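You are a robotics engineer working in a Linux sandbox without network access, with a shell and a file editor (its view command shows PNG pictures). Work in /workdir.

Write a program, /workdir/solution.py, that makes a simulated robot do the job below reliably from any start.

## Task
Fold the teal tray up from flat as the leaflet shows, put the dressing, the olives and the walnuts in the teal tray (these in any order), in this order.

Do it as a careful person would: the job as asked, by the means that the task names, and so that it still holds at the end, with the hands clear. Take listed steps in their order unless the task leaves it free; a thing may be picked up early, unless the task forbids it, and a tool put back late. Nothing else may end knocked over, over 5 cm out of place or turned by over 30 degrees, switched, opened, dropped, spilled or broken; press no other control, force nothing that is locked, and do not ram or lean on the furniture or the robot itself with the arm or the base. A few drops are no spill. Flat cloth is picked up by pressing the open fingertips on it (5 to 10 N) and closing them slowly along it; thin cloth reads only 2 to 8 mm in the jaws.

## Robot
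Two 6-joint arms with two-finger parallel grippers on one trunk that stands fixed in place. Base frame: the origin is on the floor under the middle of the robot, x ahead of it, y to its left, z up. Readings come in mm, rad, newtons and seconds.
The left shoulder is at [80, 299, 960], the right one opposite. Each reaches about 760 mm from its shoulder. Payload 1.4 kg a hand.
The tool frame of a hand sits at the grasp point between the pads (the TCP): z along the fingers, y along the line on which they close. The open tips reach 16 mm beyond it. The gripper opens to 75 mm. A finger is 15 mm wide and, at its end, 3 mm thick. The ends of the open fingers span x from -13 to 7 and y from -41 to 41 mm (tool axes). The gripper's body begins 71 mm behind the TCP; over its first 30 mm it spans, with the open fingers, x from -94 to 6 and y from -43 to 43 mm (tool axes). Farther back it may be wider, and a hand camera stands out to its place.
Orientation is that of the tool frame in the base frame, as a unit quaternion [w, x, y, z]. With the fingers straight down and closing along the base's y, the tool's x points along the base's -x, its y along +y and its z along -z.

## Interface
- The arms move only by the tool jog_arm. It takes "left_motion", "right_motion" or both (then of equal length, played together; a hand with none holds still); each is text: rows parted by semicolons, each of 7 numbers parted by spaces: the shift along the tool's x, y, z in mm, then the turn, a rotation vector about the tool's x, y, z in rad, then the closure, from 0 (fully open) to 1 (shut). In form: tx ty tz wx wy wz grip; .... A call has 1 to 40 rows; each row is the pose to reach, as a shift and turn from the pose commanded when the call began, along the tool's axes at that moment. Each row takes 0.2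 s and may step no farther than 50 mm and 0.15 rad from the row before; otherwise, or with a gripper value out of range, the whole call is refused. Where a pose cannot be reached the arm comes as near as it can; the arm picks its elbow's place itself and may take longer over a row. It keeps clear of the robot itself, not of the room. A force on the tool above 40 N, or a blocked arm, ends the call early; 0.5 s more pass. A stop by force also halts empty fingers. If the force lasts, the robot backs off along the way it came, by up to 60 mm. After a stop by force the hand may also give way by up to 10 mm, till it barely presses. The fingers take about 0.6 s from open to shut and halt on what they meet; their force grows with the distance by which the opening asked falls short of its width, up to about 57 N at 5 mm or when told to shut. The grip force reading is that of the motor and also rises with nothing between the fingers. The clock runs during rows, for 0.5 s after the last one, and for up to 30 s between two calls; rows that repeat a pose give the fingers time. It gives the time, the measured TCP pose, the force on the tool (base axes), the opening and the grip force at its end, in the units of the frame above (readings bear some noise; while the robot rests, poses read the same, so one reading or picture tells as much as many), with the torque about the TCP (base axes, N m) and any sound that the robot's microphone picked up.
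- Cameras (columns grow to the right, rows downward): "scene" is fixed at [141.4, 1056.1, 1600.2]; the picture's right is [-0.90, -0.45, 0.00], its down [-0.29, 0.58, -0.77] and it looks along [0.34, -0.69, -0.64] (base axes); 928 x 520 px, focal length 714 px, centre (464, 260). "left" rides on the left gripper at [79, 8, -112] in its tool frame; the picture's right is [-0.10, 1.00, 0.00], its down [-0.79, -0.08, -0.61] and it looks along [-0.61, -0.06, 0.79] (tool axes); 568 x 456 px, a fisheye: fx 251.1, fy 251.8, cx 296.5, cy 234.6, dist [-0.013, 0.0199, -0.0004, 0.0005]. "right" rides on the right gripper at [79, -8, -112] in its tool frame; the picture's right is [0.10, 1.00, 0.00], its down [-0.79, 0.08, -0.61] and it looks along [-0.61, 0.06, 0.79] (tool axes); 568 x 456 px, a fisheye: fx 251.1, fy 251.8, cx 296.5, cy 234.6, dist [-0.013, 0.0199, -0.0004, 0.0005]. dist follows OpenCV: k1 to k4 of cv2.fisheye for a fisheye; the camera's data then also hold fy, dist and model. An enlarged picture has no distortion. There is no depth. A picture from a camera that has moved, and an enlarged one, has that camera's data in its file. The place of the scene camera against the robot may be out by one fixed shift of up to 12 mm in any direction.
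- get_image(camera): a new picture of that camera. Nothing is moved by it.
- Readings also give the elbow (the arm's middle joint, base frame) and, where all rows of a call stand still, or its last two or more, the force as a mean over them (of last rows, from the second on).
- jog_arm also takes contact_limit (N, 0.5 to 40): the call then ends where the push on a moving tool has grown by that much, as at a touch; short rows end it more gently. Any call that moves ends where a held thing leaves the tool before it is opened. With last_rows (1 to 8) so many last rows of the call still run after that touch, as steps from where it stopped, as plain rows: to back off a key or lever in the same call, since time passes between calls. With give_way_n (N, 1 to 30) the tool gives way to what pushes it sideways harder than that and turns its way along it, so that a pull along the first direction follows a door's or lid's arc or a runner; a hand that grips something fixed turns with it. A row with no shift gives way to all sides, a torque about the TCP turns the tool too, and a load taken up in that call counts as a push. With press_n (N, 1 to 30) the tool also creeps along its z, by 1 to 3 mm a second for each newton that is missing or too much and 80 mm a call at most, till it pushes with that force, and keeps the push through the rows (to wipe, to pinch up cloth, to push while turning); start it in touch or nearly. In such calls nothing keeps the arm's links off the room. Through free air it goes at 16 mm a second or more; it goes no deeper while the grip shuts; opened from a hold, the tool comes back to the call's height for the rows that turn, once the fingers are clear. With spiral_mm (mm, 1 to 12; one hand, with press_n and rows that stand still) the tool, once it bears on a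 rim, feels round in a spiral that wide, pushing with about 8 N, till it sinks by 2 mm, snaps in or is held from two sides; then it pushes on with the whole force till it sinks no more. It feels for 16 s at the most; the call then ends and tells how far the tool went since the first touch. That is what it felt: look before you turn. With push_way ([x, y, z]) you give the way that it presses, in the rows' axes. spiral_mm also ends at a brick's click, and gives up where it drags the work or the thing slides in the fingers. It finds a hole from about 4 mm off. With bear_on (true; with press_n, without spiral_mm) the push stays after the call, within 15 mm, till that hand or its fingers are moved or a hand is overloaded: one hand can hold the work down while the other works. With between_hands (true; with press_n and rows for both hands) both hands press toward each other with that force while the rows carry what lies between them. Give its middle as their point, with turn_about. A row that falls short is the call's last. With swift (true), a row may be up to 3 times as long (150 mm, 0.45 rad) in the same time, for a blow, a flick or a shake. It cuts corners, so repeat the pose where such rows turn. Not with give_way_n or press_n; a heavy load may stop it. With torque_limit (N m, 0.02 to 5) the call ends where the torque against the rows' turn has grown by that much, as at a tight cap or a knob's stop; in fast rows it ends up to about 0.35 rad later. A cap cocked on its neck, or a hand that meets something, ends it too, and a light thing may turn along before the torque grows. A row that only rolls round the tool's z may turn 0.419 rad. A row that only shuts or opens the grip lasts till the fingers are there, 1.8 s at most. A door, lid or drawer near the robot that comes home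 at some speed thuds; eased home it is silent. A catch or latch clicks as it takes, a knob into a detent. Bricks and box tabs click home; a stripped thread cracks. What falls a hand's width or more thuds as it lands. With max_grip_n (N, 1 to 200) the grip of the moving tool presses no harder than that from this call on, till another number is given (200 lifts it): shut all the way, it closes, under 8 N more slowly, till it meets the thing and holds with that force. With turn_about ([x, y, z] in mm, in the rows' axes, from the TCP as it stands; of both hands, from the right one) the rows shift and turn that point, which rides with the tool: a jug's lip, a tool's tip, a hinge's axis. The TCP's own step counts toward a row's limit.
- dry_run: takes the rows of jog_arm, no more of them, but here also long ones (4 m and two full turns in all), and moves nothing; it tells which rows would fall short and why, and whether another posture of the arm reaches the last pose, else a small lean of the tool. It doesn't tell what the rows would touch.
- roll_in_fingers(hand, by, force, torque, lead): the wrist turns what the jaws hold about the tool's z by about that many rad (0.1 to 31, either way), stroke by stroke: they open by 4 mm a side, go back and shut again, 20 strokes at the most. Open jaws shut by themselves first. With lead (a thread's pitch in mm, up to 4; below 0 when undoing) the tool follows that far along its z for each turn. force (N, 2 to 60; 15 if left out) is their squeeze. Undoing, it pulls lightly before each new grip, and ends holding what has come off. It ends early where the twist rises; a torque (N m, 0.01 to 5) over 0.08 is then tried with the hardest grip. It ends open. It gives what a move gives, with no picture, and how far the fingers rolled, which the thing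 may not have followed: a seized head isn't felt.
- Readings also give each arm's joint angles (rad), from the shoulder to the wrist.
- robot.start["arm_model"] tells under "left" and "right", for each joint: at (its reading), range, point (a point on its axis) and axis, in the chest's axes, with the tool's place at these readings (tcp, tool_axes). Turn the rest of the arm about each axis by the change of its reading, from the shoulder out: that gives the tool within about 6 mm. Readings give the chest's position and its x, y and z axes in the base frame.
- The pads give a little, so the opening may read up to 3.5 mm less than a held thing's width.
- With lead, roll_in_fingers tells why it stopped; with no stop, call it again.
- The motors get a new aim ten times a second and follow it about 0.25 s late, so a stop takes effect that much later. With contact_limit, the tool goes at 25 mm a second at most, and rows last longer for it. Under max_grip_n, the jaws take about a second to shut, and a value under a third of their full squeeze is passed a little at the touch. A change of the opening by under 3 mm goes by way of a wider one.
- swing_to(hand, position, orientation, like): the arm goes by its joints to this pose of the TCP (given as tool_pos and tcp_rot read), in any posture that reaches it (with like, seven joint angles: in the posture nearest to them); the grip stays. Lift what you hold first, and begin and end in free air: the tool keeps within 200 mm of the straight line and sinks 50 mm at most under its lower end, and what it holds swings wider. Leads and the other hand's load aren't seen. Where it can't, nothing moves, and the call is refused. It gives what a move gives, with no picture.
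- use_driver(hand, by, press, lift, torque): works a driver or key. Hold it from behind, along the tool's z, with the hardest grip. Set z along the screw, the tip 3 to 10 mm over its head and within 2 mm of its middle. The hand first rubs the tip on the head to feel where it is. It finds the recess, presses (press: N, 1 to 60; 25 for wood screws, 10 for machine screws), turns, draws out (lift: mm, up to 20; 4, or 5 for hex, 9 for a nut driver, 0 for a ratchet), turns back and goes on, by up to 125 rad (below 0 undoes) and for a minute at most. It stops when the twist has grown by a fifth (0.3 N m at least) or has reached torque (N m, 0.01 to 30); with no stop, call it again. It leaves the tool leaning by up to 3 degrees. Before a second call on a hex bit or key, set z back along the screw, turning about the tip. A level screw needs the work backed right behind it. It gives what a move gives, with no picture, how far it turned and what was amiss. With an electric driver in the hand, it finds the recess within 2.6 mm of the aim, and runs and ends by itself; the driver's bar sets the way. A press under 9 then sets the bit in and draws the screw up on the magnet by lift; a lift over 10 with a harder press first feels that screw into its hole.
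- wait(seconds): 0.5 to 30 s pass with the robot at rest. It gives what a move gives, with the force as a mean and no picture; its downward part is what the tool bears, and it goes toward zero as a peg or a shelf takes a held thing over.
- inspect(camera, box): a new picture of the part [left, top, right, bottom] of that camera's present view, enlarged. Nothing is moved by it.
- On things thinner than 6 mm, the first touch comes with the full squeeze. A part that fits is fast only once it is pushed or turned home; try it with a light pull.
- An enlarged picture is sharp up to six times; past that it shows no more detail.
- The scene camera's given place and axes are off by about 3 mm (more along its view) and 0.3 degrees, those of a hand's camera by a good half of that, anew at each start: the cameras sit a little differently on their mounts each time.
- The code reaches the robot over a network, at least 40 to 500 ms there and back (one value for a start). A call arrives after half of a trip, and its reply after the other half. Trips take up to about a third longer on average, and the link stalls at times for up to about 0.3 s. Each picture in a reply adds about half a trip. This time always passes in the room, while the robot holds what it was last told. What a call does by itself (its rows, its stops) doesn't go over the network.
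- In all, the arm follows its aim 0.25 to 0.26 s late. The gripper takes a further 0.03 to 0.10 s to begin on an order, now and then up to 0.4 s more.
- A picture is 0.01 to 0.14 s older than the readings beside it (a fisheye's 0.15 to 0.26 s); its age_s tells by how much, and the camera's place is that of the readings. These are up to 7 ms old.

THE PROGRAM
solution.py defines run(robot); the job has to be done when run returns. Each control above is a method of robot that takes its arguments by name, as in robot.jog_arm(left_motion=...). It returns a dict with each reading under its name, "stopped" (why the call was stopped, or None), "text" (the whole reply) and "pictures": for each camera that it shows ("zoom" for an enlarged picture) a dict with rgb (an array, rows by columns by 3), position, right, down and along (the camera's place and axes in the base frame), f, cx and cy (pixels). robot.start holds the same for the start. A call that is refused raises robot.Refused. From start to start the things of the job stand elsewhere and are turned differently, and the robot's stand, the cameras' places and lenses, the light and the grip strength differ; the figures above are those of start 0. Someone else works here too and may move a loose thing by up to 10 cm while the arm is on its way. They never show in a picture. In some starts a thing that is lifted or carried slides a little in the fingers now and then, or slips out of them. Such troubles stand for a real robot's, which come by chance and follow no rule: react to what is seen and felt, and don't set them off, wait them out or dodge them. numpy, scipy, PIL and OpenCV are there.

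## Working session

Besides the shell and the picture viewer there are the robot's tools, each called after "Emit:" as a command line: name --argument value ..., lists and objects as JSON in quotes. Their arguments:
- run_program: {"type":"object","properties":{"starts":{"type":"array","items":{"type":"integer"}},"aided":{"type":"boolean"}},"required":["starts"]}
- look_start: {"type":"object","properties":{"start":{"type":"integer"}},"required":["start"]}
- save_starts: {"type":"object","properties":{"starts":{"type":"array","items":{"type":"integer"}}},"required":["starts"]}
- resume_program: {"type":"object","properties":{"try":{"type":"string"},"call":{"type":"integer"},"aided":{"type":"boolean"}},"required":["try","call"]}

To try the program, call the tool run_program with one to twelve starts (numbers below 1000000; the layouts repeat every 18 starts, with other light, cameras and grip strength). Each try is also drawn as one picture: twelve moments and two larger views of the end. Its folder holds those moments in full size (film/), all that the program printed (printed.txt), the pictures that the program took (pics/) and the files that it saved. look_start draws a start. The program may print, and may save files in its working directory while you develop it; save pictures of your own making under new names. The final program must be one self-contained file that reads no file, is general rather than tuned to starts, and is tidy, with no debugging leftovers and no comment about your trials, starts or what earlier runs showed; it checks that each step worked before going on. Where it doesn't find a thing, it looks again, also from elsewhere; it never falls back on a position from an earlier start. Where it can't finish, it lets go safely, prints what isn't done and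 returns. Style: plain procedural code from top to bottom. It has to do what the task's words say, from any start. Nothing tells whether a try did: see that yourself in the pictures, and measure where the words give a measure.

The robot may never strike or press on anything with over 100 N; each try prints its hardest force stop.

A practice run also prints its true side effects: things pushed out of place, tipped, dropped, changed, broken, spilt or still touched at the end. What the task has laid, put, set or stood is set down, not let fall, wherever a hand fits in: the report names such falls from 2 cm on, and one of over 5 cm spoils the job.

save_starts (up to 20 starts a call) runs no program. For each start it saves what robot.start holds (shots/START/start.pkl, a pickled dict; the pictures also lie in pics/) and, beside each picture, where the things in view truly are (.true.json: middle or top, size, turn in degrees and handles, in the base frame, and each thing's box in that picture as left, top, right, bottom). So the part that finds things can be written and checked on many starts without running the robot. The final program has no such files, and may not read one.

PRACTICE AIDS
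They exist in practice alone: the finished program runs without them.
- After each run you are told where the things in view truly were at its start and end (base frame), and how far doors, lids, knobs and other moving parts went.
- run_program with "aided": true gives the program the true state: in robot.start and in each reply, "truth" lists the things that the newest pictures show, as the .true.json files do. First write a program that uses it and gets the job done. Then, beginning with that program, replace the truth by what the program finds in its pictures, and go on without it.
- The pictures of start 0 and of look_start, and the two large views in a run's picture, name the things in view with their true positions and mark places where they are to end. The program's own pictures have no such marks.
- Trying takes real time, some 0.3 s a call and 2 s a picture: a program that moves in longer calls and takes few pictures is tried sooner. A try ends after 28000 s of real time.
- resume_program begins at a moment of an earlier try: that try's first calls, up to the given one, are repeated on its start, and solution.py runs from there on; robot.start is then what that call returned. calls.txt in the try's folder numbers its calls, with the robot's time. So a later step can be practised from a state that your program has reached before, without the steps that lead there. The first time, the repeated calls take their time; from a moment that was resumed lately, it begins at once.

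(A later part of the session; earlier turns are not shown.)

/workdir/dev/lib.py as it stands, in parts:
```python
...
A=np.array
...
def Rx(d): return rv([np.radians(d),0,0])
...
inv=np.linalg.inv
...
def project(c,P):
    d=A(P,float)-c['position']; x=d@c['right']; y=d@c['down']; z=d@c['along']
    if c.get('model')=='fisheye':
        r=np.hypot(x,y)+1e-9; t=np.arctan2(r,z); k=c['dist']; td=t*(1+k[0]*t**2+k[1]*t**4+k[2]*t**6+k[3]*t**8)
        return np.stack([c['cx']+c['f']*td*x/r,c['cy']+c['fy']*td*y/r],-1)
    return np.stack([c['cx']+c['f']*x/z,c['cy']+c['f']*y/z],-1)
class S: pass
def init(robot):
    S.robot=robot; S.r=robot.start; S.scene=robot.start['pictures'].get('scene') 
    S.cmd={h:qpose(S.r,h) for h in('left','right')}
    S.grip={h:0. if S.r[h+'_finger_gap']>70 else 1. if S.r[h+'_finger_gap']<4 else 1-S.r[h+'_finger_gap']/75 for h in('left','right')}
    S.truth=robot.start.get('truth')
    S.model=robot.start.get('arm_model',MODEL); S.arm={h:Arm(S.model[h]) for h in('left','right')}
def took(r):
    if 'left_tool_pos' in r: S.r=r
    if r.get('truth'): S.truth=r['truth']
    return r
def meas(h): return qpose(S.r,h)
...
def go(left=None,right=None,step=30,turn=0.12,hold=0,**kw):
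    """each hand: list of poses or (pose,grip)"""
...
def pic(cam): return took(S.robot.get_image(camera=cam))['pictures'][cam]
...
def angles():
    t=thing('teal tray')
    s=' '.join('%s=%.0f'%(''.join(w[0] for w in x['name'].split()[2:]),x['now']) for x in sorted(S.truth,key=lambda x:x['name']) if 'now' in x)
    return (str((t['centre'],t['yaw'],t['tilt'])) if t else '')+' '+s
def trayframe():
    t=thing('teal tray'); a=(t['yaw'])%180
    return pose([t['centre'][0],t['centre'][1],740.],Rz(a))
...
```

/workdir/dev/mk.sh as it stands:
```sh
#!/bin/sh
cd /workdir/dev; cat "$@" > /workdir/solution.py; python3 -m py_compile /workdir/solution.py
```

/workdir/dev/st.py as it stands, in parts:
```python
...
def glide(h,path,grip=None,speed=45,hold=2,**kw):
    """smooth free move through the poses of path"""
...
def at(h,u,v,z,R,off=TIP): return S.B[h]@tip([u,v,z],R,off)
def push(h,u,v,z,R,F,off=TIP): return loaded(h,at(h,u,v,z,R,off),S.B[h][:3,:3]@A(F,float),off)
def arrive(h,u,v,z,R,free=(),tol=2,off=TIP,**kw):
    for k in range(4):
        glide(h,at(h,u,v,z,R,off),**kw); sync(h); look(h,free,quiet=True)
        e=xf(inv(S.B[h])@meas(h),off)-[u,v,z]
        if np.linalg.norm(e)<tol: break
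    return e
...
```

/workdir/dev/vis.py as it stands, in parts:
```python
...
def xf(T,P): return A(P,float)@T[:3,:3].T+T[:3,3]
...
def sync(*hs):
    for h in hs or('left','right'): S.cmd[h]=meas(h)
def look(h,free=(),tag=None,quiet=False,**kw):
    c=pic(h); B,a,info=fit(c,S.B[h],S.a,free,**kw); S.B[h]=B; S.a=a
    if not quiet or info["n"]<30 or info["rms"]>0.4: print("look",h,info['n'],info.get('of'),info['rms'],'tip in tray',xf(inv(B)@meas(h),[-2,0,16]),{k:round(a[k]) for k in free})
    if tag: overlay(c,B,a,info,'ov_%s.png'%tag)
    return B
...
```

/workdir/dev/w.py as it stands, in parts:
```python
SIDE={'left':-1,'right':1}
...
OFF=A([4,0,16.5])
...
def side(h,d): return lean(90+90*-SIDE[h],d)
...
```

```bash
cd /workdir/dev; cat e12.py e13.py e14.py e15.py e18.py; for r in 021_start17 022_start17 023_start17 031_start2; do echo == $r; head -c 1800 ../runs/$r/printed.txt; done
```

```text
def run(robot):
    init(robot)
    B=trayframe(); S.B={'left':B,'right':B}
    h='left'; R=lean(180,0); k=('wall',-1); S.a={k:7}
    P=lambda v,z,u=0:S.B[h]@tip([u,v,z],R)
    go(left=P(-98,12),hold=1); sync(h); look(h,[k])
    go(left=P(-95,4),hold=1); look(h,[k])
    go(left=[P(-92,0),P(-60,0)],step=6); tshow(h); look(h,[k])
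    z=0
    while tang()[k]<48 and z<45:
        z+=6; go(left=P(-60+z/2.5,z)); tshow(h,'lift'); S.a[k]=tang()[k]; look(h,[k])
    if tang()[k]<45: return
    def arc(a,r=30,extra=12):
        a=np.radians(a); return P(-46-r*np.cos(a)+(extra-3)*np.sin(a),r*np.sin(a)-extra*0.2*max(0,-np.cos(a)))
    go(left=P(-40,z-3),step=5); tshow(h,'on')
    for a in(90,105,120,140,160):
        go(left=[arc(x,26 if x<100 else 32) for x in range(80,a+1,5)],step=8); tshow(h,'push %d'%a)
        if a>100: pic(h)
        go(left=[arc(x) for x in range(a,79,-10)]+[P(-60,20),P(-90,12)],step=20); tshow(h,'   free')
        go(left=[P(-58,12),P(-48,22)],step=8)
    go(left=P(-90,15))
    took(robot.wait(seconds=20)); tshow(h,'wait')
    pic(h); zoom(S.B[h][:3,3],150)
EDGE={541:355,381:155,413:245,507:300,437:250,330:150,499:300,329:150,460:300,440:300,375:170,461:300,459:255,405:220,371:200,482:305,500:285,442:250}
def run(robot):
    init(robot)
    B=trayframe(); S.B={'left':B,'right':B}
    xc=max(330,EDGE[int(round(B[0,3]))]+90)
    drag(A([xc,210]))
    h='left'; glide(h,at(h,180,-60,130,lean(-45,0)))
    S.B['right']=trayframe()
    glide('right',[up(S.cmd['right'],20),at('right',-40,0,150,lean(0,42))],grip=1)
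    hold(-25,0,lean(0,42))
    R=lean(0,0)
    for s in(-1,1):
        k=('wall',s)
        glide(h,[at(h,70,s*100,110,R)]); arrive(h,30,s*98,30,R,tol=30)
        for H in(10,14,10,18):
            arrive(h,30,s*95,5,R)
            go(left=[at(h,30,s*94,0,R),push(h,30,s*94,0,R,[0,0,-5])],step=4); tshow(h,'down')
            go(left=[push(h,30,s*90,0,R,[0,-s*H*f,-4]) for f in(0.4,0.8,1,1)]+wallarc(s,30,R,(4,12,22,32,40),H),step=49); tshow(h,'lift %d'%H)
            go(left=[at(h,30,s*97,24,R)],step=20); tshow(h,'free'); S.a[k]=tang()[k]
            if S.a[k]>5: break
        glide(h,[at(h,70,s*100,110,R)])
SIDE={'left':-1,'right':1}
OFF=A([3,0,16.5])
def both(f,**kw): return go(left=f('left',-1),right=f('right',1),**kw)
def run(robot):
    init(robot)
    B=trayframe(); S.B={'left':B,'right':B}
    R=lean(180,10); W=[('wall',1),('wall',-1)]
    for h,s in SIDE.items():
        glide(h,[at(h,0,s*130,150,R,OFF)],grip=1); arrive(h,0,s*100,30,R,off=OFF,tol=30)
    for H in(14,20,14):
        for h,s in SIDE.items(): print(arrive(h,0,s*95,5,R,free=W,off=OFF))
        both(lambda h,s:[at(h,0,s*94,0,R,OFF),push(h,0,s*94,0,R,[0,0,-4],OFF)],step=4)
        both(lambda h,s:[push(h,0,s*90,0,R,[0,-s*H*f,-4],OFF) for f in(0.3,0.6,0.9,1,1)],step=49)
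        for h in SIDE: tshow(h,'squeezed',OFF)
        def arc(h,s,angs): return [push(h,0,s*(48.3+42*np.cos(np.radians(a))),42*np.sin(np.radians(a)),R,[0,-s*H,0],OFF) for a in angs]
        for angs in((4,10),(18,26),(34,42),(50,58)):
            both(lambda h,s:arc(h,s,angs),step=49)
            for h in SIDE: tshow(h,angs[-1],OFF)
        pic('left')
        both(lambda h,s:[at(h,0,s*80,36,R,OFF),at(h,0,s*100,36,R,OFF)],step=15); tshow('left','free',OFF)
        S.a.update({k:tang()[k] for k in W})
        if min(S.a[k] for k in W)>5: break
    pic('left'); pic('right')
SIDE={'left':-1,'right':1}
OFF=A([4,0,16.5])
W=[('wall',1),('wall',-1)]
def both(f,**kw): return go(left=f('left',-1),right=f('right',1),**kw)
def cs(a): return np.cos(np.radians(a)),np.sin(np.radians(a))
def squeeze():
    R={'left':lean(180,22),'right':lean(0,22)}
    for h,s in SIDE.items():
        glide(h,[at(h,-s*30,s*110,150,R[h],OFF)],grip=1); arrive(h,0,s*100,30,R[h],off=OFF,tol=30)
    for h,s in SIDE.items(): print(arrive(h,0,s*95,5,R[h],free=W,off=OFF))
    H=20
    for k in range(3):
        p=[xf(push(h,0,s*90,0,R[h],[0,-s*H,0],OFF),OFF) for h,s in SIDE.items()]
        q=[xf(at(h,0,s*90,0,R[h],OFF),OFF) for h,s in SIDE.items()]
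        n=S.B['left'][:3,1]; H*=((q[1]-q[0])@n-16)/((q[1]-q[0]-p[1]+p[0])@n)
    print('H',H,(q[1]-q[0])@n)
    both(lambda h,s:[at(h,0,s*94,0,R[h],OFF),push(h,0,s*94,0,R[h],[0,0,-4],OFF)],step=4)
    both(lambda h,s:[push(h,0,s*90,0,R[h],[0,-s*H*f,-4],OFF) for f in(0.3,0.6,0.9,1,1)],step=49)
    for h in SIDE: tshow(h,'squeezed',OFF)
    def arc(h,s,angs,f=1):
        rows=[]
        for a in angs:
            v=48+42*cs(a)[0]
            rows.append(push(h,0,s*v,42*cs(a)[1],Rx(-s*(90-v)/4.5)@R[h],[0,-s*f*H*(v-8)/82,0],OFF))
        return rows
    for angs in((4,8,12),(18,24,30),(38,46,54),(62,70,76)):
        both(lambda h,s:arc(h,s,angs),step=49,hold=1)
        for h in SIDE: tshow(h,angs[-1],OFF)
    pic('left')
    both(lambda h,s:arc(h,s,[65],0.5)+arc(h,s,[50],0.2)+[at(h,0,s*100,24,R[h],OFF)],step=20,hold=1); tshow('left','free',OFF)
    S.a.update({k:tang()[k] for k in W})
    both(lambda h,s:[at(h,-s*10,s*100,70,R[h],OFF),at(h,-s*70,s*80,130,R[h],OFF)])
    glide('right',tip([330,-200,930],DOWN))
def run(robot):
    init(robot)
    B=trayframe(); S.B={'left':B,'right':B}
    squeeze(); look('left',W,tag='a')
W=[('wall',1),('wall',-1)]
def cs(a): return np.cos(np.radians(a)),np.sin(np.radians(a))
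def nip(s,G,N,le,gap,rolls,u=0):
    h='left'; R0=lean(180,le); yo=-s; k=('wall',s)
    oo=A([4,yo*gap/2,16.5]); oi=A([4,-yo*(gap/2+1),16.5])
    def rep(tag,lk=True):
        if lk: look(h,quiet=True)
        g=S.r['left_finger_gap']; M=inv(S.B[h])@meas(h)
        print(tag,'out',xf(M,[4,yo*g/2,16.5])[1:],'in',xf(M,[4,-yo*g/2,16.5])[1:],'gap',g,'f',S.r['left_gripper_force'],'F',(S.B[h][:3,:3].T@S.r['left_wrist_force'])[1:],angles()[:32])
    R=Rx(-5*s)@R0
    glide(h,at(h,u,s*95,50,R,oo),grip=1-gap/75,max_grip_n=200); sync(h); look(h,W,quiet=True)
    arrive(h,u,s*94,5,R,free=W,off=oo)
    go(left=[at(h,u,s*93,0,R,oo),push(h,u,s*93,0,R,[0,0,-4],oo),push(h,u,s*86,0,R,[0,-s*3,-3],oo)],step=6,hold=1)
    rep('touch')
    p=xf(inv(S.B[h])@meas(h),oo); v=p[1]-s*(gap+1); u=p[0]; z=p[2]+1.5
    P=lambda phi,N,g:(push(h,u,v,z,Rx(s*phi)@R0,[0,0,-N],oi),g)
    go(left=[P(-4,N/3,1-gap/75),P(-4,N*.7,1-gap/75)],step=49,hold=1); rep('press')
    go(left=[P(-4,N*.7,1-(gap-8)/75)],max_grip_n=G); rep('close')
    r=go(left=[P(a,N,1-(gap-20)/75) for a in rolls],step=49,turn=0.149,max_grip_n=G); rep('roll',False)
    w=tang()[k]
    if w>15: pic(h)
    go(left=[P(rolls[-1],0,1-gap/75)],max_grip_n=200)
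    go(left=[at(h,u,v,12,Rx(s*rolls[-1])@R0,oi),at(h,u,s*96,20,R,oo)],hold=1)
    print('rest',angles()[:32]); S.a[k]=tang()[k]; sync(h)
    return w>25
def run(robot):
    init(robot)
    B=trayframe(); S.B={'left':B,'right':B}
    for s,le in((-1,10),):
        for G,N,rolls in[(6,26,(-1,2,8,16,24,30)),(9,28,(-1,5,13,21,29))]:
            if nip(s,G,N,le,70,rolls): break
        glide('left',up(S.cmd['left'],60))
== 021_start17
look left 76 76 0.14 tip in tray [  6.2 -89.6   5.4] tilt [-0.5  0.2 -0.4] {('wall', -1): 12}
look left 67 74 0.4 tip in tray [ -6.6 -92.1   6.7] tilt [ 4.4  3.5 -1. ] {('wall', -1): 27}
   ! ["left hand out of reach, approached as far as the arm can: row 2 (row 2: the arm can't take that pose from this posture; short by 4.0 mm and 0.035 rad)"]
 l tip [ -6.8 -93.    8.1] cmd [ -6.8 -93.    8.1] F [-0.9 -0.5  1.3] gap 0.0 [441, 23, 741] -36 t0| W 0 7 | +e 0 0 o0 t-0 i? | -e 0 0 o0 t-0 i-0
look left 83 84 0.24 tip in tray [ -0.1 -98.5   8.4] tilt [ 1.4  1.9 -1. ] {('wall', -1): 13}
lift l tip [-10.9 -86.5  13.1] cmd [ -0.  -57.6   6. ] F [ 3.4 -7.9  7.9] gap 0.0 [441, 23, 741] -36 t0| W 0 4 | +e 0 0 o0 t-0 i? | -e 0 0 o0 t-0 i-0
look left 69 71 0.18 tip in tray [  0.1 -91.    6.5] tilt [-0.4  0.6 -0.9] {('wall', -1): 3}
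lift l tip [ 14.3 -83.2  13.2] cmd [  0.  -55.2  12. ] F [ -2.6 -10.    0.1] gap 0.0 [441, 23, 741] -36 t0| W 0 28 | +e 0 0 o0 t-0 i? | -e 0 0 o0 t-0 i-0
look left 70 70 0.24 tip in tray [  1.1 -85.2  16.5] tilt [ 1.3  1.3 -0.9] {('wall', -1): 29}
lift l tip [ -1.2 -85.7  18.5] cmd [  0.  -52.8  18. ] F [ 5.4 -7.   0.2] gap 0.0 [441, 23, 741] -36 t0| W 0 27 | +e 0 0 o0 t-0 i? | -e 0 0 o0 t-0 i-0
look left 67 68 0.19 tip in tray [ -0.6 -87.7  17.1] tilt [ 0.9  2.2 -1. ] {('wall', -1): 26}
lift l tip [  3.6 -77.4  27.1] cmd [  0.  -50.4  24. ] F [-4.6 -9.1  4.5] gap 0.0 [441, 23, 741] -36 t0| W 0 50 | +e 0 0 o0 t-0 i? | -e 0 0 o0 t-0 i-0
look left 65 72 0.42 tip in tray [ -0.5 -76.8  30.7] tilt [ 1.3  1.  -0.4] {('wall', -1): 48}
on l tip [  0.2 -78.2  27.1] cmd [ -0. -40.  21.] F [  0.1 -11.9   7.6] gap 0.0 [441, 23, 741] -36 t0| W 0 46 | +e 0 0 o0 t-0 i? | -e 0 0 o0 t-0 i-0
push 90 l tip [  0.7 -75.3  30.3] cmd [ -0. -37.  26.] F [ -1.7 -10.4   6.9] gap 0.== 022_start17
drag [-97.9 185.9] -53.28250766556019
 l tip [150.5  -1.5   1.9] cmd [153.3  -4.6  -2.6] F [-1.  -1.2 14.7] gap 68.9 [442, 24, 741] -36 t0| W 0 0 | +e 0 0 o-0 t-0 i0 | -e 0 -0 o-0 t-0 i?
 l tip [103.7  28.8  11. ] cmd [149.7  -3.5  -1.6] F [-12.1   3.   14.5] gap 67.8 [414, 85, 741] -51 t0| W ? 0 | +e ? ? o? t? i? | -e 0 0 o0 t0 i-0
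look left 22 36 0.35 tip in tray [129.8   1.2  68.5] {}
look left 0 None 9 tip in tray [151.1   0.5  12.3] {}
drag [ -6.5 -19.7] -1.3980661677005344
 l tip [149.7  -0.1   3.7] cmd [149.6  -3.4  -1.7] F [ 1.7  0.3 12.7] gap 68.9 [414, 85, 741] -51 t0| W ? 0 | +e ? ? o? t? i? | -e 0 0 o0 t0 i-0
 l tip [166.6  -4.5   5.8] cmd [149.7  -3.5  -1.5] F [ 7.1 -2.8 18.5] gap 68.3 [414, 85, 741] -51 t0| W ? 0 | +e ? ? o? t? i? | -e 0 0 o0 t0 i-0
look left 24 35 0.51 tip in tray [138.8  -5.4  73.4] {}
look left 3 8 0.08 tip in tray [148.9  -2.6  13. ] {}
look left 2 9 0.02 tip in tray [149.8   1.1  11.1] {}
drag [-13.8 -14.2] -7.6107476088438375
 l tip [149.1   1.6   4.6] cmd [149.8  -3.6  -1.4] F [ 2.4 -0.5 18.1] gap 68.9 [414, 85, 741] -51 t0| W ? 0 | +e ? ? o? t? i? | -e 0 0 o0 t0 i-0
 l tip [159.2   1.7   6. ] cmd [149.7  -3.6  -1.4] F [ 5.7 -0.3 21.9] gap 68.3 [414, 85, 741] -51 t0| W ? 0 | +e ? ? o? t? i? | -e 0 0 o0 t0 i-0
   ! ['right hand out of reach, approached as far as the arm can: row 11 (row 11: joint 4 at its end (1 is at the shoulder); short by 14.0 mm and 0.052 rad)']
hold r tip [-26.3   3.   -0.2] cmd [-53.6  13.8 -30.8] F [ 1.5 -2.5 22.8] gap 0.0 [414, 85, 741] -51 t0| W ? 0 | +e ? ? o? t? i? | -e 0 0 o0 t-0 i-0
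look left 5 9 0.75 tip in tray [ 30.7 -94.2  30.6] {}
look left 5 9 0.69 tip in tray [ 28.5 -93.    4.7] {}
look left 4 10 0.72 tip in tray [ 28.  -94.2   3.9] {}
look left 4 11 0.03 tip in tray [ 27.8 -93.9   4. ] {}
look le== 023_start17
[-0.2 -0.3 -0.4]
[ 0.5 -0.5 -0.9]
squeezed l tip [  0.1 -88.7   1.4] cmd [  6.7 -46.8  -1. ] F [  2.5 -12.    5.5] gap 0.0 [445, 27, 741] -35 t0| W -0 0 | +e 0 -0 o0 t-0 i? | -e 0 0 o0 t-0 i-0
squeezed r tip [-0.7 81.4  2.3] cmd [-6.9 27.4 11.9] F [ 0.1 11.2  1.9] gap 0.0 [445, 27, 741] -35 t0| W -0 0 | +e 0 -0 o0 t-0 i? | -e 0 0 o0 t-0 i-0
10 l tip [  0.3 -87.1   4.6] cmd [  5.  -46.9   9. ] F [  0.7 -11.3  -1.2] gap 0.0 [444, 26, 746] -35 t2| W 0 0 | +e 0 -0 o0 t-0 i? | -e 0 0 o0 t-0 i-0
10 r tip [-0.4 82.  10.3] cmd [-6.7 25.5 21.3] F [-1.8  7.   0.7] gap 0.0 [444, 26, 746] -35 t2| W 0 0 | +e 0 -0 o0 t-0 i? | -e 0 0 o0 t-0 i-0
26 l tip [ -1.5 -84.3  16.6] cmd [  4.8 -43.4  20.2] F [  1.  -11.1  -0.7] gap 0.0 [443, 23, 757] -36 t1| W 0 0 | +e 0 -0 o0 t-0 i? | -e 0 0 o0 t-0 i-0
26 r tip [ 0.4 83.4 21. ] cmd [-6.5 22.3 32.3] F [ 0.2 11.5 -1.2] gap 0.0 [443, 23, 757] -36 t1| W 0 0 | +e 0 -0 o0 t-0 i? | -e 0 0 o0 t-0 i-0
42 l tip [ -2.6 -80.5  27.3] cmd [  4.6 -37.   30. ] F [ -5.2 -15.   -1.8] gap 0.0 [441, 20, 764] -37 t1| W 3 4 | +e 0 -0 o0 t-0 i? | -e 0 0 o0 t-0 i-0
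42 r tip [ 1.3 85.5 30.3] cmd [-6.3 16.  41.9] F [ 0.8 13.3  1.3] gap 0.0 [441, 20, 764] -37 t1| W 3 4 | +e 0 -0 o0 t-0 i? | -e 0 0 o0 t-0 i-0
   ! ['stopped in row 2 (left hand): the arm was blocked (hand on something outside); the commanded pose is now the measured one']
58 l tip [ -5.6 -84.7  30.6] cmd [ -5.6 -84.7  30.6] F [ 0.8 -0.9 -0.1] gap 0.0 [442, 19, 741] -38 t0| W 0 1 | +e 0 0 o0 t-0 i? | -e 0 0 o-0 t0 i0
58 r tip [ 1.4 92.5 32.5] cmd [ 1.4 92.5 32.5] F [-1.5 -2.5 -0.5] gap 0.0 [442, 19, 741] -38 t0| W 0 1 | +e 0 0 o0 t-0 i? | -e 0 0 o-0 t0 i0
free l tip [  2.6 -95.1  35.6] cmd [  -0. -100.   36.] F [4.3 0.8 0.5] gap 0.0 [442, 19, 741] -38 t0| W 0 1 | +e 0 0 o0 t-0 i-0 | -e 0 0 o-0 t0 i?
[-0.1 == 031_start2
push r tip [-3.9 85.3 -0.4] cmd [ 3.1 60.5  4.1] F [-0.7  7.8  2.6] gap 0.0 [413, 118, 741] -82 t0| W -0 -0 | +e 0 0 o0 t-0 i-0 | -e 0 0 o0 t-0 i?
   ! ['right hand out of reach, approached as far as the arm can: row 4 (row 4: the arm would meet the other arm; short by 9.0 mm and 0.0 rad)']
top r tip [ 5.9 56.6 31.2] cmd [ 5.4 54.5 41.2] F [-0.   0.3 -1.1] gap 0.0 [413, 118, 741] -82 t1| W -0 1 | +e 0 0 o0 t-0 i-0 | -e 0 0 o0 t-0 i?
   ! ['right hand out of reach, approached as far as the arm can: row 1 (row 1: the arm would meet the other arm; short by 29.0 mm and 0.035 rad)']
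rest [414, 118, 741] -82 t0| W -0 0 |
push r tip [-2.2 86.2 -0.7] cmd [ 3.1 60.5  4.1] F [-2.5  9.6  1. ] gap 0.0 [414, 118, 741] -82 t0| W -0 -0 | +e 0 0 o0 t-0 i-0 | -e 0 0 o0 t-0 i?
   ! ['right hand out of reach, approached as far as the arm can: row 3 (row 3: the arm would meet the other arm; short by 10.0 mm and 0.0 rad)']
top r tip [ 6.  61.4 14.1] cmd [ 5.7 57.2 25.3] F [ 1.8 -1.7 -1.2] gap 0.0 [414, 118, 741] -82 t1| W -0 1 | +e 0 0 o0 t-0 i-0 | -e 0 0 o0 t-0 i?
   ! ['right hand out of reach, approached as far as the arm can: row 1 (row 1: the arm would meet the other arm; short by 40.0 mm and 0.035 rad)']
rest [414, 118, 741] -82 t0| W -0 0 |
push r tip [-1.3 84.1 -0.5] cmd [ 3.1 60.5  4.1] F [-2.5  6.8  0.6] gap 0.0 [414, 118, 741] -82 t0| W -0 0 | +e 0 0 o0 t-0 i-0 | -e 0 0 o0 t-0 i?
   ! ['right hand out of reach, approached as far as the arm can: row 3 (row 3: the arm would meet the other arm; short by 3.0 mm and 0.0 rad)']
top r tip [ 5.3 60.3 21.3] cmd [ 5.7 57.2 25.3] F [ 3.1 -3.6 -2.2] gap 0.0 [414, 118, 742] -82 t1| W -0 1 | +e 0 0 o0 t-0 i-0 | -e 0 0 o0 t-0 i?
   ! ['right hand out of reach, approached as far as the arm can: row 1 (row 1: the arm would meet the other arm; sho
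```

```bash
cd /workdir/runs; for r in 028_start2 029_start2 030_start4 027_start2 024_start2; do echo == $r; cut -c1-150 $r/printed.txt | head -24; done; cat ../dev/e17.py | head -30
```

```text
== 028_start2
[ 0.6 -0.2  0.6]
[-1.5  0.1 -0. ]
H 20.31425568518727 181.31483391399607
first l tip [12.8 -4.7 25.7] cmd [10.6 -3.  26.3] F [ 0.  -0.2 -1.4] gap 0.0 [399, 120, 741] -85 t0| W 3 2 | +e 0 0 o0 t-0 i-0 | -e 0 0 o0 t-0 i?
first r tip [ 9.1 14.3 43.1] cmd [11.1 12.  45.6] F [-0.2 -0.1  0. ] gap 0.0 [399, 120, 741] -85 t0| W 3 2 | +e 0 0 o0 t-0 i-0 | -e 0 0 o0 t-0 i?
free l tip [ -1.6 -98.8   9.9] cmd [ -0. -97.   8.] F [0.9 1.9 0.4] gap 0.0 [399, 120, 741] -85 t0| W 3 2 | +e 0 0 o0 t-0 i-0 | -e 0 0 o0 t-0 i-0
look left 104 105 0.27 tip in tray [  -6.7 -113.1   14.1] {('wall', 1): 3, ('wall', -1): -1}
look right 108 109 0.1 tip in tray [-1.7 80.   9.4] {('wall', 1): 1, ('wall', -1): 2}
[ 1.2  1.  -0.6]
[ 1.6  4.6 -0.9]
30 l tip [  7.6 -25.7  21.2] cmd [  7.1 -27.3  20.9] F [ 0.5  0.2 -0.9] gap 0.0 [344, 118, 741] -85 t0| W 3 2 | +e 0 0 o0 t-0 i-0 | -e 0 0 o0 t-0 i-0
30 r tip [ 7.7 40.2 31.9] cmd [ 7.6 38.8 32.3] F [ 2.1 -0.6 -0.6] gap 0.0 [344, 118, 741] -85 t0| W 3 2 | +e 0 0 o0 t-0 i-0 | -e 0 0 o0 t-0 i-0
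54 l tip [  7.2 -16.4  37.1] cmd [  7.  -16.5  36.7] F [1.2 1.1 0. ] gap 0.0 [344, 118, 741] -85 t0| W 3 2 | +e 0 0 o0 t-0 i-0 | -e 0 0 o0 t-0 i-0
54 r tip [ 7.5 29.2 46.9] cmd [ 6.9 27.7 47. ] F [ 1.5 -0.4 -1. ] gap 0.0 [344, 118, 741] -85 t0| W 3 2 | +e 0 0 o0 t-0 i-0 | -e 0 0 o0 t-0 i-0
78 l tip [ 6.5 -6.6 46.5] cmd [ 6.5 -5.7 46.7] F [ 0.4  1.5 -0.2] gap 0.0 [344, 118, 741] -85 t0| W 3 2 | +e 0 0 o0 t-0 i-0 | -e 0 0 o0 t-0 i-0
78 r tip [ 6.  17.3 54.7] cmd [ 5.5 15.9 55.2] F [ 1.1 -0.9 -0.2] gap 0.0 [344, 118, 741] -85 t0| W 3 2 | +e 0 0 o0 t-0 i-0 | -e 0 0 o0 t-0 i-0
100 l tip [ 4.3 -7.  45.1] cmd [ 4.4 -7.1 46.2] F [0.3 2.1 0.7] gap 0.0 [344, 118, 741] -85 t0| W 3 2 | +e 0 0 o0 t-0 i-0 | -e 0 0 o0 t-0 i-0
100 r tip [ 3.  15.2 52. ] cmd [ 3.4 13.9 51.7] F [-2.8  2.1 -0.6] gap 0.0 [344, 118, 741] -85 t0| W 3 2 | +e 0 0 o0 t-0 i-0 | -e 0 0 o0 t-0 i-0
free l tip [  1.5 -95.8  22.7] cmd [ -0. -95.  24.] F [-0.9 -3.9 -1.2] gap 0.0 [344, 118, 741] -85 t0| W 3 2 | +e 0 0 o0 t-0 i-0 | -e 0 0 o0 t-0 i-0
look left 16 19 0.44 tip in tray [  -2.3 -109.    27.8] {('wall', 1): 2, ('wall', -1): 2}
look left 132 132 0.11 tip in tray [-10.1 -91.5  76.6] {('wall', 1): 3, ('wall', -1): 2}
look left 116 116 0.13 tip in tray [ -7.5 -68.   17.3] {('wall', 1): 1, ('wall', -1): 3}
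down l tip [ -4.9 -63.6   5.6] cmd [ -2.6 -62.2   1.1] F [-1.5 -0.8 16.2] gap 74.8 [344, 118, 741] -85 t0| W 3 2 | +e 0 0 o0 t-0 i-0 | -e 0 0 o0 t-0 i
g66 l tip [ -6.  -58.8   8.1] cmd [ -1.  -51.    2.5] F [-0.9 -0.9 12.5] gap 65.4 [345, 118, 741] -85 t0| W 3 2 | +e 0 0 o0 t-0 i-0 | -e 0 0 o0 t-0 i-
== 029_start2
s -1 G 7 N 14 le 10 pad [-88.5  -0.9] gap 0.0 0.0 f 8.6 8.8 Fz -0.4 W 0 rest [374, 113, 741] -82 t0| W -0 0 |
s -1 G 10 N 18 le 10 pad [-88.7  -0.7] gap 0.0 0.0 f 2.2 0.1 Fz 1.6 W -0 rest [332, 107, 741] -80 t0| W -0 0 |
s -1 G 5 N 12 le 10 pad [-89.3  -1.2] gap 50.0 30.4 f 4.0 0.1 Fz 0.1 W 0 rest [318, 106, 741] -80 t0| W -0 0 |
s -1 G 14 N 22 le 10 pad [-88.5  -0.9] gap 40.4 25.4 f 10.4 0.1 Fz 0.0 W 0 rest [249, 99, 629] -82 t65| W -0 0 |
   ! ['heard: thud']
look left 0 None 9 tip in tray [-4.4 61.5 55.3] {('wall', 1): -1, ('wall', -1): 0}
look left 0 None 9 tip in tray [-5.3 58.9 11.3] {('wall', 1): -1, ('wall', -1): 0}
look left 0 None 9 tip in tray [-5.7 42.8  5.9] {('wall', 1): -1, ('wall', -1): 0}
s 1 G 7 N 14 le 22 pad [77.2 -1.2] gap 0.0 0.0 f 34.1 33.6 Fz 1.1 W -0 rest [236, 51, 47] -69 t154| W -0 0 |
look left 0 None 9 tip in tray [-5.4 59.2 10.5] {('wall', 1): 0, ('wall', -1): 0}
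look left 0 None 9 tip in tray [-4.1 43.1  7.3] {('wall', 1): 0, ('wall', -1): 0}
s 1 G 10 N 18 le 22 pad [77.5  0.5] gap 0.0 0.0 f 44.1 44.1 Fz 1.3 W -0 rest [236, 51, 46] -69 t154| W -0 0 |
look left 0 None 9 tip in tray [-5.  59.2 10.7] {('wall', 1): 0, ('wall', -1): 0}
look left 0 None 9 tip in tray [-5.4 42.5  8.4] {('wall', 1): 0, ('wall', -1): 0}
s 1 G 5 N 12 le 22 pad [76.9  1. ] gap 0.0 0.0 f 43.9 43.4 Fz 0.8 W -0 rest [236, 51, 46] -69 t154| W -0 0 |
look left 0 None 9 tip in tray [-6.5 59.9 10.3] {('wall', 1): 0, ('wall', -1): 0}
look left 0 None 9 tip in tray [-4.3 41.7  5. ] {('wall', 1): 0, ('wall', -1): 0}
s 1 G 14 N 22 le 22 pad [76.1 -2. ] gap 0.0 0.0 f 32.7 32.8 Fz 1.8 W -0 rest [236, 51, 46] -69 t154| W -0 0 |
== 030_start4
touch out [-87.4   1.5] in [-17.4   6.9] gap 70.2 f 0.5 F [-5.   4.1] [437, 168, 741] 117 t0| W -0 -0 
press out [-87.2   0.9] in [-17.9   4.6] gap 69.4 f 0.0 F [ 2.9 18.1] [437, 168, 741] 117 t0| W -0 -0 
close out [-87.3   1.2] in [-23.7   4. ] gap 63.7 f 0.1 F [ 2.1 20.1] [437, 168, 741] 117 t0| W -0 -0 
roll out [-60.   22.2] in [-16.9  -0.7] gap 48.9 f 0.1 F [-3.9  9. ] [429, 164, 741] 117 t0| W -0 0 |
rest [427, 162, 741] 117 t0| W -0 1 |
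touch out [-92.5   0.6] in [-22.    5.5] gap 70.7 f 2.2 F [-3.2  3.2] [427, 162, 741] 117 t0| W -0 1 |
press out [-92.4  -0.3] in [-22.6   3.2] gap 69.9 f 0.1 F [ 5.4 21.5] [427, 162, 741] 117 t0| W -0 1 |
close out [-93.6   0.2] in [-30.8   3.1] gap 62.9 f 0.0 F [ 5.4 23.4] [427, 162, 741] 117 t0| W -0 1 |
roll out [-71.3  21.3] in [-27.5  -1.4] gap 49.4 f 0.0 F [-1.8 14.2] [423, 161, 741] 117 t0| W -0 1 |
rest [420, 159, 741] 117 t0| W -0 1 |
== 027_start2
lean 22 N 10 H 18  [-90.1   0.3] F-15,7 [88.8  0.8] F15,6 sep 163 164 [414, 120, 745] -82 t0| W -0 0 | +e 
lean 22 N 4 H 19  [-90.3   1.3] F-16,4 [88.4  0.4] F12,2 sep 163 165 [414, 122, 747] -85 t1| W -0 0 | +e 
lean 10 N 10 H 20  [-90.   -1.5] F-13,6 [88.9 -0.4] F18,5 sep 163 165 [413, 126, 743] -87 t1| W 7 7 | +e 0
lean 22 N 16 H 19  [-90.4  -0.3] F-15,12 [88.9  0.5] F12,12 sep 164 165 [413, 127, 742] -88 t1| W 8 8 | +e 0
lean 10 N 4 H 20  [-90.4   1.3] F-13,4 [88.9 -0.5] F17,4 sep 164 166 [413, 127, 741] -88 t0| W 4 5 | +e 0
lean 22 N 10 H 19  [-90.5   0.7] F-13,11 [88.8  0.7] F15,8 sep 164 166 [413, 128, 742] -91 t1| W 7 7 | +e 0
lean 10 N 16 H 20  [-90.5   0.8] F-12,15 [88.9 -0.4] F11,12 sep 164 166 [414, 128, 743] -91 t1| W 6 5 | +e 0
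lean 22 N 4 H 19  [-90.4   1.5] F-14,6 [89.   1.3] F14,0 sep 165 166 [413, 130, 742] -92 t1| W 6 7 | +e 0
== 024_start2
[0.3 0.1 0.1]
[0.5 1.8 0.2]
squeezed l tip [  1.  -80.1  -2.2] cmd [14.1 -0.3 -0.1] F [ -0.3 -15.7   0.1] gap 0.0 [413, 118, 741] -82 t0| W -0 0 | +e 0 0 o0 t-0 i-0 | -e 0 0 o0 t
squeezed r tip [-4.4 82.8 -0.3] cmd [ 9.1 15.1 19.6] F [-2.5 17.4  4.8] gap 0.0 [413, 118, 741] -82 t0| W -0 0 | +e 0 0 o0 t-0 i-0 | -e 0 0 o0 t-0 i?
12 l tip [ -1.8 -84.3   7.3] cmd [11.6 -2.5 10.7] F [  0.9 -14.5  -0.6] gap 0.0 [416, 120, 741] -84 t0| W 8 10 | +e 0 0 o0 t-0 i-0 | -e 0 0 o0 t-0 i?
12 r tip [-0.8 78.4  6.7] cmd [12.4 12.3 32.2] F [ 2.7 13.3  0.2] gap 0.0 [416, 120, 741] -84 t0| W 8 10 | +e 0 0 o0 t-0 i-0 | -e 0 0 o0 t-0 i?
30 l tip [ -2.6 -86.1  21.4] cmd [  8.  -24.8  19.5] F [ -0.3 -12.1  -1. ] gap 0.0 [416, 118, 754] -84 t1| W 10 10 | +e 0 0 o0 t-0 i-0 | -e 0 0 o0 t-0
30 r tip [-1.2 79.5 19.4] cmd [ 9.  31.2 34.7] F [-0.5 12.  -1. ] gap 0.0 [416, 118, 754] -84 t1| W 10 10 | +e 0 0 o0 t-0 i-0 | -e 0 0 o0 t-0 i?
54 l tip [ -1.9 -84.4  35.3] cmd [  5.3 -33.6  33.8] F [ 1.  -8.   0.1] gap 0.0 [415, 117, 767] -82 t2| W 8 8 | +e 0 0 o0 t-0 i-0 | -e 0 0 o0 t-0 i-0
54 r tip [-4.3 82.1 29.7] cmd [ 5.8 37.9 43.5] F [-0.2  8.9 -1.3] gap 0.0 [415, 117, 767] -82 t2| W 8 8 | +e 0 0 o0 t-0 i-0 | -e 0 0 o0 t-0 i-0
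76 l tip [ -3.6 -85.3  42. ] cmd [  4.1 -28.5  41.7] F [ -0.3 -12.4   0.4] gap 0.0 [416, 115, 773] -82 t3| W 8 8 | +e 0 0 o0 t-0 i-0 | -e 0 0 o0 t-0 i
76 r tip [-5.9 80.  33.4] cmd [ 4.2 31.8 48.9] F [ 3.7  5.2 -1.9] gap 0.0 [416, 115, 773] -82 t3| W 8 8 | +e 0 0 o0 t-0 i-0 | -e 0 0 o0 t-0 i-0
   ! ['left hand out of reach, approached as far as the arm can: row 2 (row 2: the arm would meet the other arm; short by 5.0 mm and 0.052 rad)']
free l tip [ -4.4 -85.1  42.6] cmd [ -0. -62.  40.] F [ 2.6 -2.2  0.3] gap 0.0 [413, 114, 778] -82 t2| W 4 4 | +e 0 0 o0 t-0 i-0 | -e 0 0 o0 t-0 i-0
look left 39 47 0.43 tip in tray [ -9.5 -90.3   1.3] {('wall', 1): 21, ('wall', -1): 2}
look left 25 27 0.46 tip in tray [   3.8 -100.7    3.3] {('wall', 1): 7, ('wall', -1): 2}
look left 25 26 0.36 tip in tray [ -0.7 -89.4   7.4] {('wall', 1): 1, ('wall', -1): 2}
[ 4.7  5.8 -0.3]
[1.  0.9 0.6]
squeezed l tip [ 7.5 11.9  3.3] cmd [9.4 3.8 2.3] F [ 0.3 -0.9  0.1] gap 0.0 [441, 119, 741] -80 t0| W 1 1 | +e -0 0 o0 t0 i0 | -e 0 -0 o0 t0 i-0
squeezed r tip [ 9.   7.4 23.3] cmd [ 9.7  7.1 23.4] F [ 0.2  0.5 -0.5] gap 0.0 [441, 119, 741] -80 t0| W 1 1 | +e -0 0 o0 t0 i0 | -e 0 -0 o0 t0 i-0
12 l tip [ 6.   9.9 14.7] cmd [ 7.1  2.  13.6] F [ 0.5  0.3 -0.6] gap 0.0 [441, 119, 741] -80 t0| W 1 1 | +e -0 0 o0 t0 i0 | -e 0 -0 o0 t0 i-0
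12 r tip [12.8  4.4 34.9] cmd [12.9  4.3 36.1] F [ 1.2 -0.9 -0.9] gap 0.0 [441, 119, 741] -80 t0| W 1 1 | +e -0 0 o0 t0 i0 | -e 0 -0 o0 t0 i-0
30 l tip [  3.  -19.4  21.7] cmd [  4.9 -27.   20.4] F [ 1.5  3.  -1.3] gap 0.0 [441, 119, 741] -80 t0| W 1 1 | +e -0 0 o0 t0 i0 | -e 0 -0 o0 t0 i-0
def trial(le,N,frac):
    R={'left':lean(180,le),'right':lean(0 if yaw(S.B['left'])<125 else 180,le)}
    for h,s in SIDE.items(): arrive(h,0,s*95,6,R[h],off=OFF,tol=2.5)
    H=20
    for k in range(3):
        p=[xf(push(h,0,s*90,0,R[h],[0,-s*H,0],OFF),OFF) for h,s in SIDE.items()]
        q=[xf(at(h,0,s*90,0,R[h],OFF),OFF) for h,s in SIDE.items()]
        n=S.B['left'][:3,1]; H*=((q[1]-q[0])@n-16)/((q[1]-q[0]-p[1]+p[0])@n)
    H*=frac
    both(lambda h,s:[at(h,0,s*93,0,R[h],OFF),push(h,0,s*93,0,R[h],[0,0,-3],OFF)],step=4)
    both(lambda h,s:[push(h,0,s*90,0,R[h],[0,-s*H*f,-max(3,N*f)],OFF) for f in(0.25,0.5,0.75,1,1)],step=49)
    sep=lambda:(xf(meas('right'),OFF)-xf(meas('left'),OFF))@n
    t=''
    for h in SIDE:
        B,a,info=fit(pic(h),S.B[h],S.a); t+=' %s F%.0f,%.0f'%(xf(inv(B)@meas(h),OFF)[1:],A(S.r[h+'_wrist_force'])@n,S.r[h+'_wrist_force'][2])
    s1=sep()
    both(lambda h,s:[push(h,0,s*90,z,R[h],[0,-s*H,-N*f],OFF) for z,f in((0,0.5),(1,0),(4,0),(7,0),(7,0))],step=49)
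    print('lean',le,'N',N,'H %.0f'%H,t,'sep %.0f %.0f'%(s1,sep()),angles()[:36])
    both(lambda h,s:[push(h,0,s*90,z,R[h],[0,-s*H*f,0],OFF) for z,f in((5,0.6),(4,0.3),(4,0))]+[at(h,0,s*100,12,R[h],OFF)],step=49,hold=1)
    sync()
    if sep()<150 or 1:
        for h in SIDE: look(h,quiet=True)
def run(robot):
    init(robot)
    B=trayframe(); S.B={'left':B,'right':B}
    R={'left':lean(180,22),'right':lean(0 if yaw(B)<125 else 180,22)}
    for h,s in SIDE.items():
        glide(h,[at(h,-s*30,s*110,150,R[h],OFF)],grip=1); arrive(h,0,s*100,30,R[h],off=OFF,tol=30)
    for le,N in[(22,10),(22,4),(10,10),(22,16),(10,4),(22,10),(10,16),(22,4)]: trial(le,N,0.92)
```

```bash
cd /workdir/dev; cat > e22.py <<'EOF'
def czoom(h,off,half=22):
    c=pic(h); q=project(c,xf(meas(h),off))
    return took(S.robot.inspect(camera=h,box=[int(q[0]-half*1.25),int(q[1]-half),int(q[0]+half*1.25),int(q[1]+half)]))['pictures']['zoom']['rgb']
def trial(h,g,phi,le,H,N,shots=None):
    s=SIDE[h]; u=-s*60; R=Rx(-s*phi)@side(h,le); y=s*np.sign(R[1,1])
    off=A([4,y*(g/2 if g else -2.2),16.5])
    arrive(h,u,s*94,6,R,off=off,grip=1-g/75)
    P=lambda v,z,Hn,Nn:push(h,u,s*v,z,R,[0,-s*Hn,-Nn],off)
    go(**{h:[P(93,3,0,0),P(93,0,0,0),P(93,0,0,N),P(88,0,H/2,N),P(88,0,H,N),P(88,0,H,N),P(88,0,H,N*.7)]},step=49)
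    p=xf(inv(S.B[h])@meas(h),off); F=S.B[h][:3,:3].T@S.r[h+'_wrist_force']
    if shots is not None: shots.append(czoom(h,off))
    go(**{h:[P(88,0,H,2),P(88,2,H,0),P(88,6,H,0),P(87.6,11,H,0),P(87,16,H,0)]},step=49)
    q=xf(inv(S.B[h])@meas(h),off)
    print('g',g,'phi',phi,'le',le,'H',H,'N',N,'push',p[1:],F[1:],'top',q[1:],angles()[:32])
    go(**{h:[P(88,10,H,0),P(88,4,H/2,0),P(90,4,0,0),P(98,10,0,0)]},step=49)
    sync(h); look(h,quiet=True)
def run(robot):
    init(robot)
    B=trayframe(); S.B={'left':B,'right':B}
    for h,s in SIDE.items():
        glide(h,[at(h,-s*80,s*110,150,side(h,28),OFF)],grip=1); sync(h); look(h)
    o='left'; Ro=side(o,36)
    arrive(o,0,-64,45,Ro,off=OFF,tol=30); arrive(o,0,-64,8,Ro,off=OFF,tol=3)
    go(left=[at(o,0,-64,1.5,Ro,OFF)]+[push(o,0,-64,1.5,Ro,[0,3*f,-28*f],OFF) for f in(0.3,0.65,1)],step=49)
    shots=[]
    for k in range(3):
        for g,phi,le in[(0,0,28),(0,0,5),(30,12,28),(30,12,5),(30,25,15)]:
            trial('right',g,phi,le,8,8,shots if k==0 else None)
    cv2.imwrite('z.png',np.hstack([cv2.resize(x,(375,300)) for x in shots])[...,::-1])
EOF
./mk.sh lib.py vis.py st.py w.py e22.py
```

```text
(no output)
```

Emit:
run_program --starts '[10]' --aided true

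```text
start 10: the program ran to its end; ended at 181 s after 157 calls; force stops 0; side effects: topping tray front is still touched; picture: runs/035_start10/film.png
truly, at the start (base frame, mm): teal tray middle [375.0, 18.0, 741.0], turned 94.0 degrees; dressing middle [318.0, -372.0, 796.0], turned 51.0 degrees; teal tray inside top [371.0, 18.0, 742.0], turned 94.0 degrees; olives middle [396.0, -354.0, 790.0], turned 59.0 degrees; walnuts middle [474.0, -336.0, 783.0], turned 67.0 degrees; teal tray back wall middle [308.0, 14.0, 741.0], turned to -0.0 degrees (shut 90.0, open 0.0); teal tray left back ear middle [318.0, -108.0, 741.0], turned to 0.0 degrees (shut 90.0, open 0.0); teal tray right back ear middle [302.0, 136.0, 741.0], turned to 0.0 degrees (shut 90.0, open 0.0); teal tray left outer wall middle [383.0, -108.0, 741.0], turned to 0.0 degrees (shut 90.0, open 0.0); teal tray front wall middle [442.0, 23.0, 741.0], turned to -0.0 degrees (shut 90.0, open 0.0); teal tray right outer wall middle [367.0, 145.0, 741.0], turned to 0.0 degrees (shut 90.0, open 0.0); teal tray left wall top middle [385.0, -132.0, 741.0], turned to -0.0 degrees (shut 90.0, open 0.0); teal tray right wall top middle [365.0, 168.0, 741.0], turned to -0.0 degrees (shut 90.0, open 0.0); teal tray left inner wall middle [386.0, -154.0, 741.0], turned to -0.0 degrees (shut 90.0, open 0.0); teal tray left front ear middle [448.0, -100.0, 741.0], turned to 0.0 degrees (shut 90.0, open 0.0); teal tray right inner wall middle [364.0, 191.0, 741.0], turned to -0.0 degrees (shut 90.0, open 0.0)
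truly, at the end (base frame, mm): teal tray middle [377.0, 18.0, 741.0], turned 95.0 degrees; dressing middle [318.0, -372.0, 796.0], turned 51.0 degrees; teal tray inside top [373.0, 18.0, 742.0], turned 95.0 degrees; walnuts middle [474.0, -336.0, 783.0], turned 67.0 degrees; teal tray front wall middle [444.0, 24.0, 741.0], turned to 0.6 degrees (shut 90.0, open 0.0); teal tray back wall middle [310.0, 13.0, 743.0], turned to 1.0 degrees (shut 90.0, open 0.0); teal tray left back ear middle [322.0, -109.0, 742.0], turned to 0.0 degrees (shut 90.0, open 0.0); teal tray left outer wall middle [387.0, -108.0, 742.0], turned to 0.2 degrees (shut 90.0, open 0.0); teal tray right front ear middle [432.0, 146.0, 741.0], turned to 0.3 degrees (shut 90.0, open 0.0); teal tray left front ear middle [452.0, -99.0, 741.0], turned to 0.3 degrees (shut 90.0, open 0.0); teal tray left wall top middle [389.0, -132.0, 742.0], turned to -0.0 degrees (shut 90.0, open 0.0); teal tray right outer wall middle [367.0, 145.0, 742.0], turned to 0.2 degrees (shut 90.0, open 0.0); teal tray left inner wall middle [391.0, -154.0, 742.0], turned to -0.0 degrees (shut 90.0, open 0.0); teal tray right wall top middle [365.0, 168.0, 742.0], turned to -0.0 degrees (shut 90.0, open 0.0); teal tray right back ear middle [302.0, 135.0, 742.0], turned to 0.0 degrees (shut 90.0, open 0.0); teal tray right inner wall middle [363.0, 191.0, 742.0], turned to -0.0 degrees (shut 90.0, open 0.0)
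truly, parts that move: teal tray back wall turns from 90 (shut) to 0 (open) degrees: -0 at the start, -0.1 to 2 on the way, 1 at the end; teal tray left back ear turns from 90 (shut) to 0 (open) degrees: 0 at the start, 0 to 0 on the way, 0 at the end; teal tray right back ear turns from 90 (shut) to 0 (open) degrees: 0 at the start, 0 to 0 on the way, 0 at the end; teal tray left outer wall turns from 90 (shut) to 0 (open) degrees: 0 at the start, 0 to 0.2 on the way, 0.2 at the end; teal tray front wall turns from 90 (shut) to 0 (open) degrees: -0 at the start, -0 to 6.8 on the way, 0.6 at the end; teal tray right outer wall turns from 90 (shut) to 0 (open) degrees: 0 at the start, 0 to 0.2 on the way, 0.2 at the end; teal tray left wall top turns from 90 (shut) to 0 (open) degrees: -0 at the start, -0 to -0 on the way, -0 at the end; teal tray right wall top turns from 90 (shut) to 0 (open) degrees: -0 at the start, -0 to -0 on the way, -0 at the end
look left 73 73 0.16 tip in tray [  77.5 -111.3  155.2] {}
look right 227 227 0.14 tip in tray [-92.1 108.1 147.7] {}
g 0 phi 0 le 28 H 8 N 8 push [89.8  0.7] [ 7. 11.] top [57.5 23.1] [375, 18, 742] 94 t1| W -0 1 | +
g 0 phi 0 le 5 H 8 N 8 push [90.5  1.3] [5.4 8.5] top [81.  14.6] [376, 18, 745] 94 t5| W 2 5 | +e
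g 30 phi 12 le 28 H 8 N 8 push [85.3  0.7] [ 5.1 12.1] top [82.3 15.7] [376, 18, 746] 94 t6| W 1 6 | +e
g 30 phi 12 le 5 H 8 N 8 push [90.7  1.2] [ 8.7 12.3] top [82.4 16.6] [376, 18, 746] 94 t6| W 1 6 | +e
g 30 phi 25 le 15 H 8 N 8 push [92.1  0.2] [10.6 13.9] top [66.6 27.6] [376, 18, 741] 94 t1| W 1 1 | +e
g 0 phi 0 le 28 H 8 N 8 push [83.8  1.2] [6.1 6.6] top [81.1 15.8] [376, 18, 746] 94 t6| W 2 6 | +e
g 0 phi 0 le 5 H 8 N 8 push [88.9  1.2] [7.1 7.1] top [81.1 15.9] [377, 18, 746] 94 t6| W 2 6 | +e
g 30 phi 12 le 28 H 8 N 8 push [90.5 -0.3] [ 7.3 14.9] top [81.3 17. ] [377, 18, 746] 94 t7| W 1 7 | +e
g 30 phi 12 le 5 H 8 N 8 push [90.5  0.9] [8.1 9.6] top [81.9 15.6] [377, 18, 746] 94 t6| W 1 6 | +e
g 30 phi 25 le 15 H 8 N 8 push [85.4  2.9] [4.2 1.5] top [65.3 27.9] [376, 18, 741] 94 t0| W 1 0 | +e
g 0 phi 0 le 28 H 8 N 8 push [90.1  1.4] [ 6.1 10.7] top [81.3 15.8] [377, 18, 745] 95 t6| W 1 6 | +e
g 0 phi 0 le 5 H 8 N 8 push [83.6  1.9] [3.7 7. ] top [81.1 16.9] [377, 18, 746] 95 t7| W 2 7 | +e
g 30 phi 12 le 28 H 8 N 8 push [84.2  0.4] [4.6 1.8] top [81.5 15.1] [377, 18, 746] 95 t6| W 1 6 | +e
g 30 phi 12 le 5 H 8 N 8 push [91.   1.7] [8.8 8.8] top [82.4 15.6] [377, 18, 746] 95 t6| W 1 6 | +e
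g 30 phi 25 le 15 H 8 N 8 push [91.5  0. ] [10.9 11.9] top [65.9 26.8] [377, 18, 741] 95 t1| W 1 1 | +e
```

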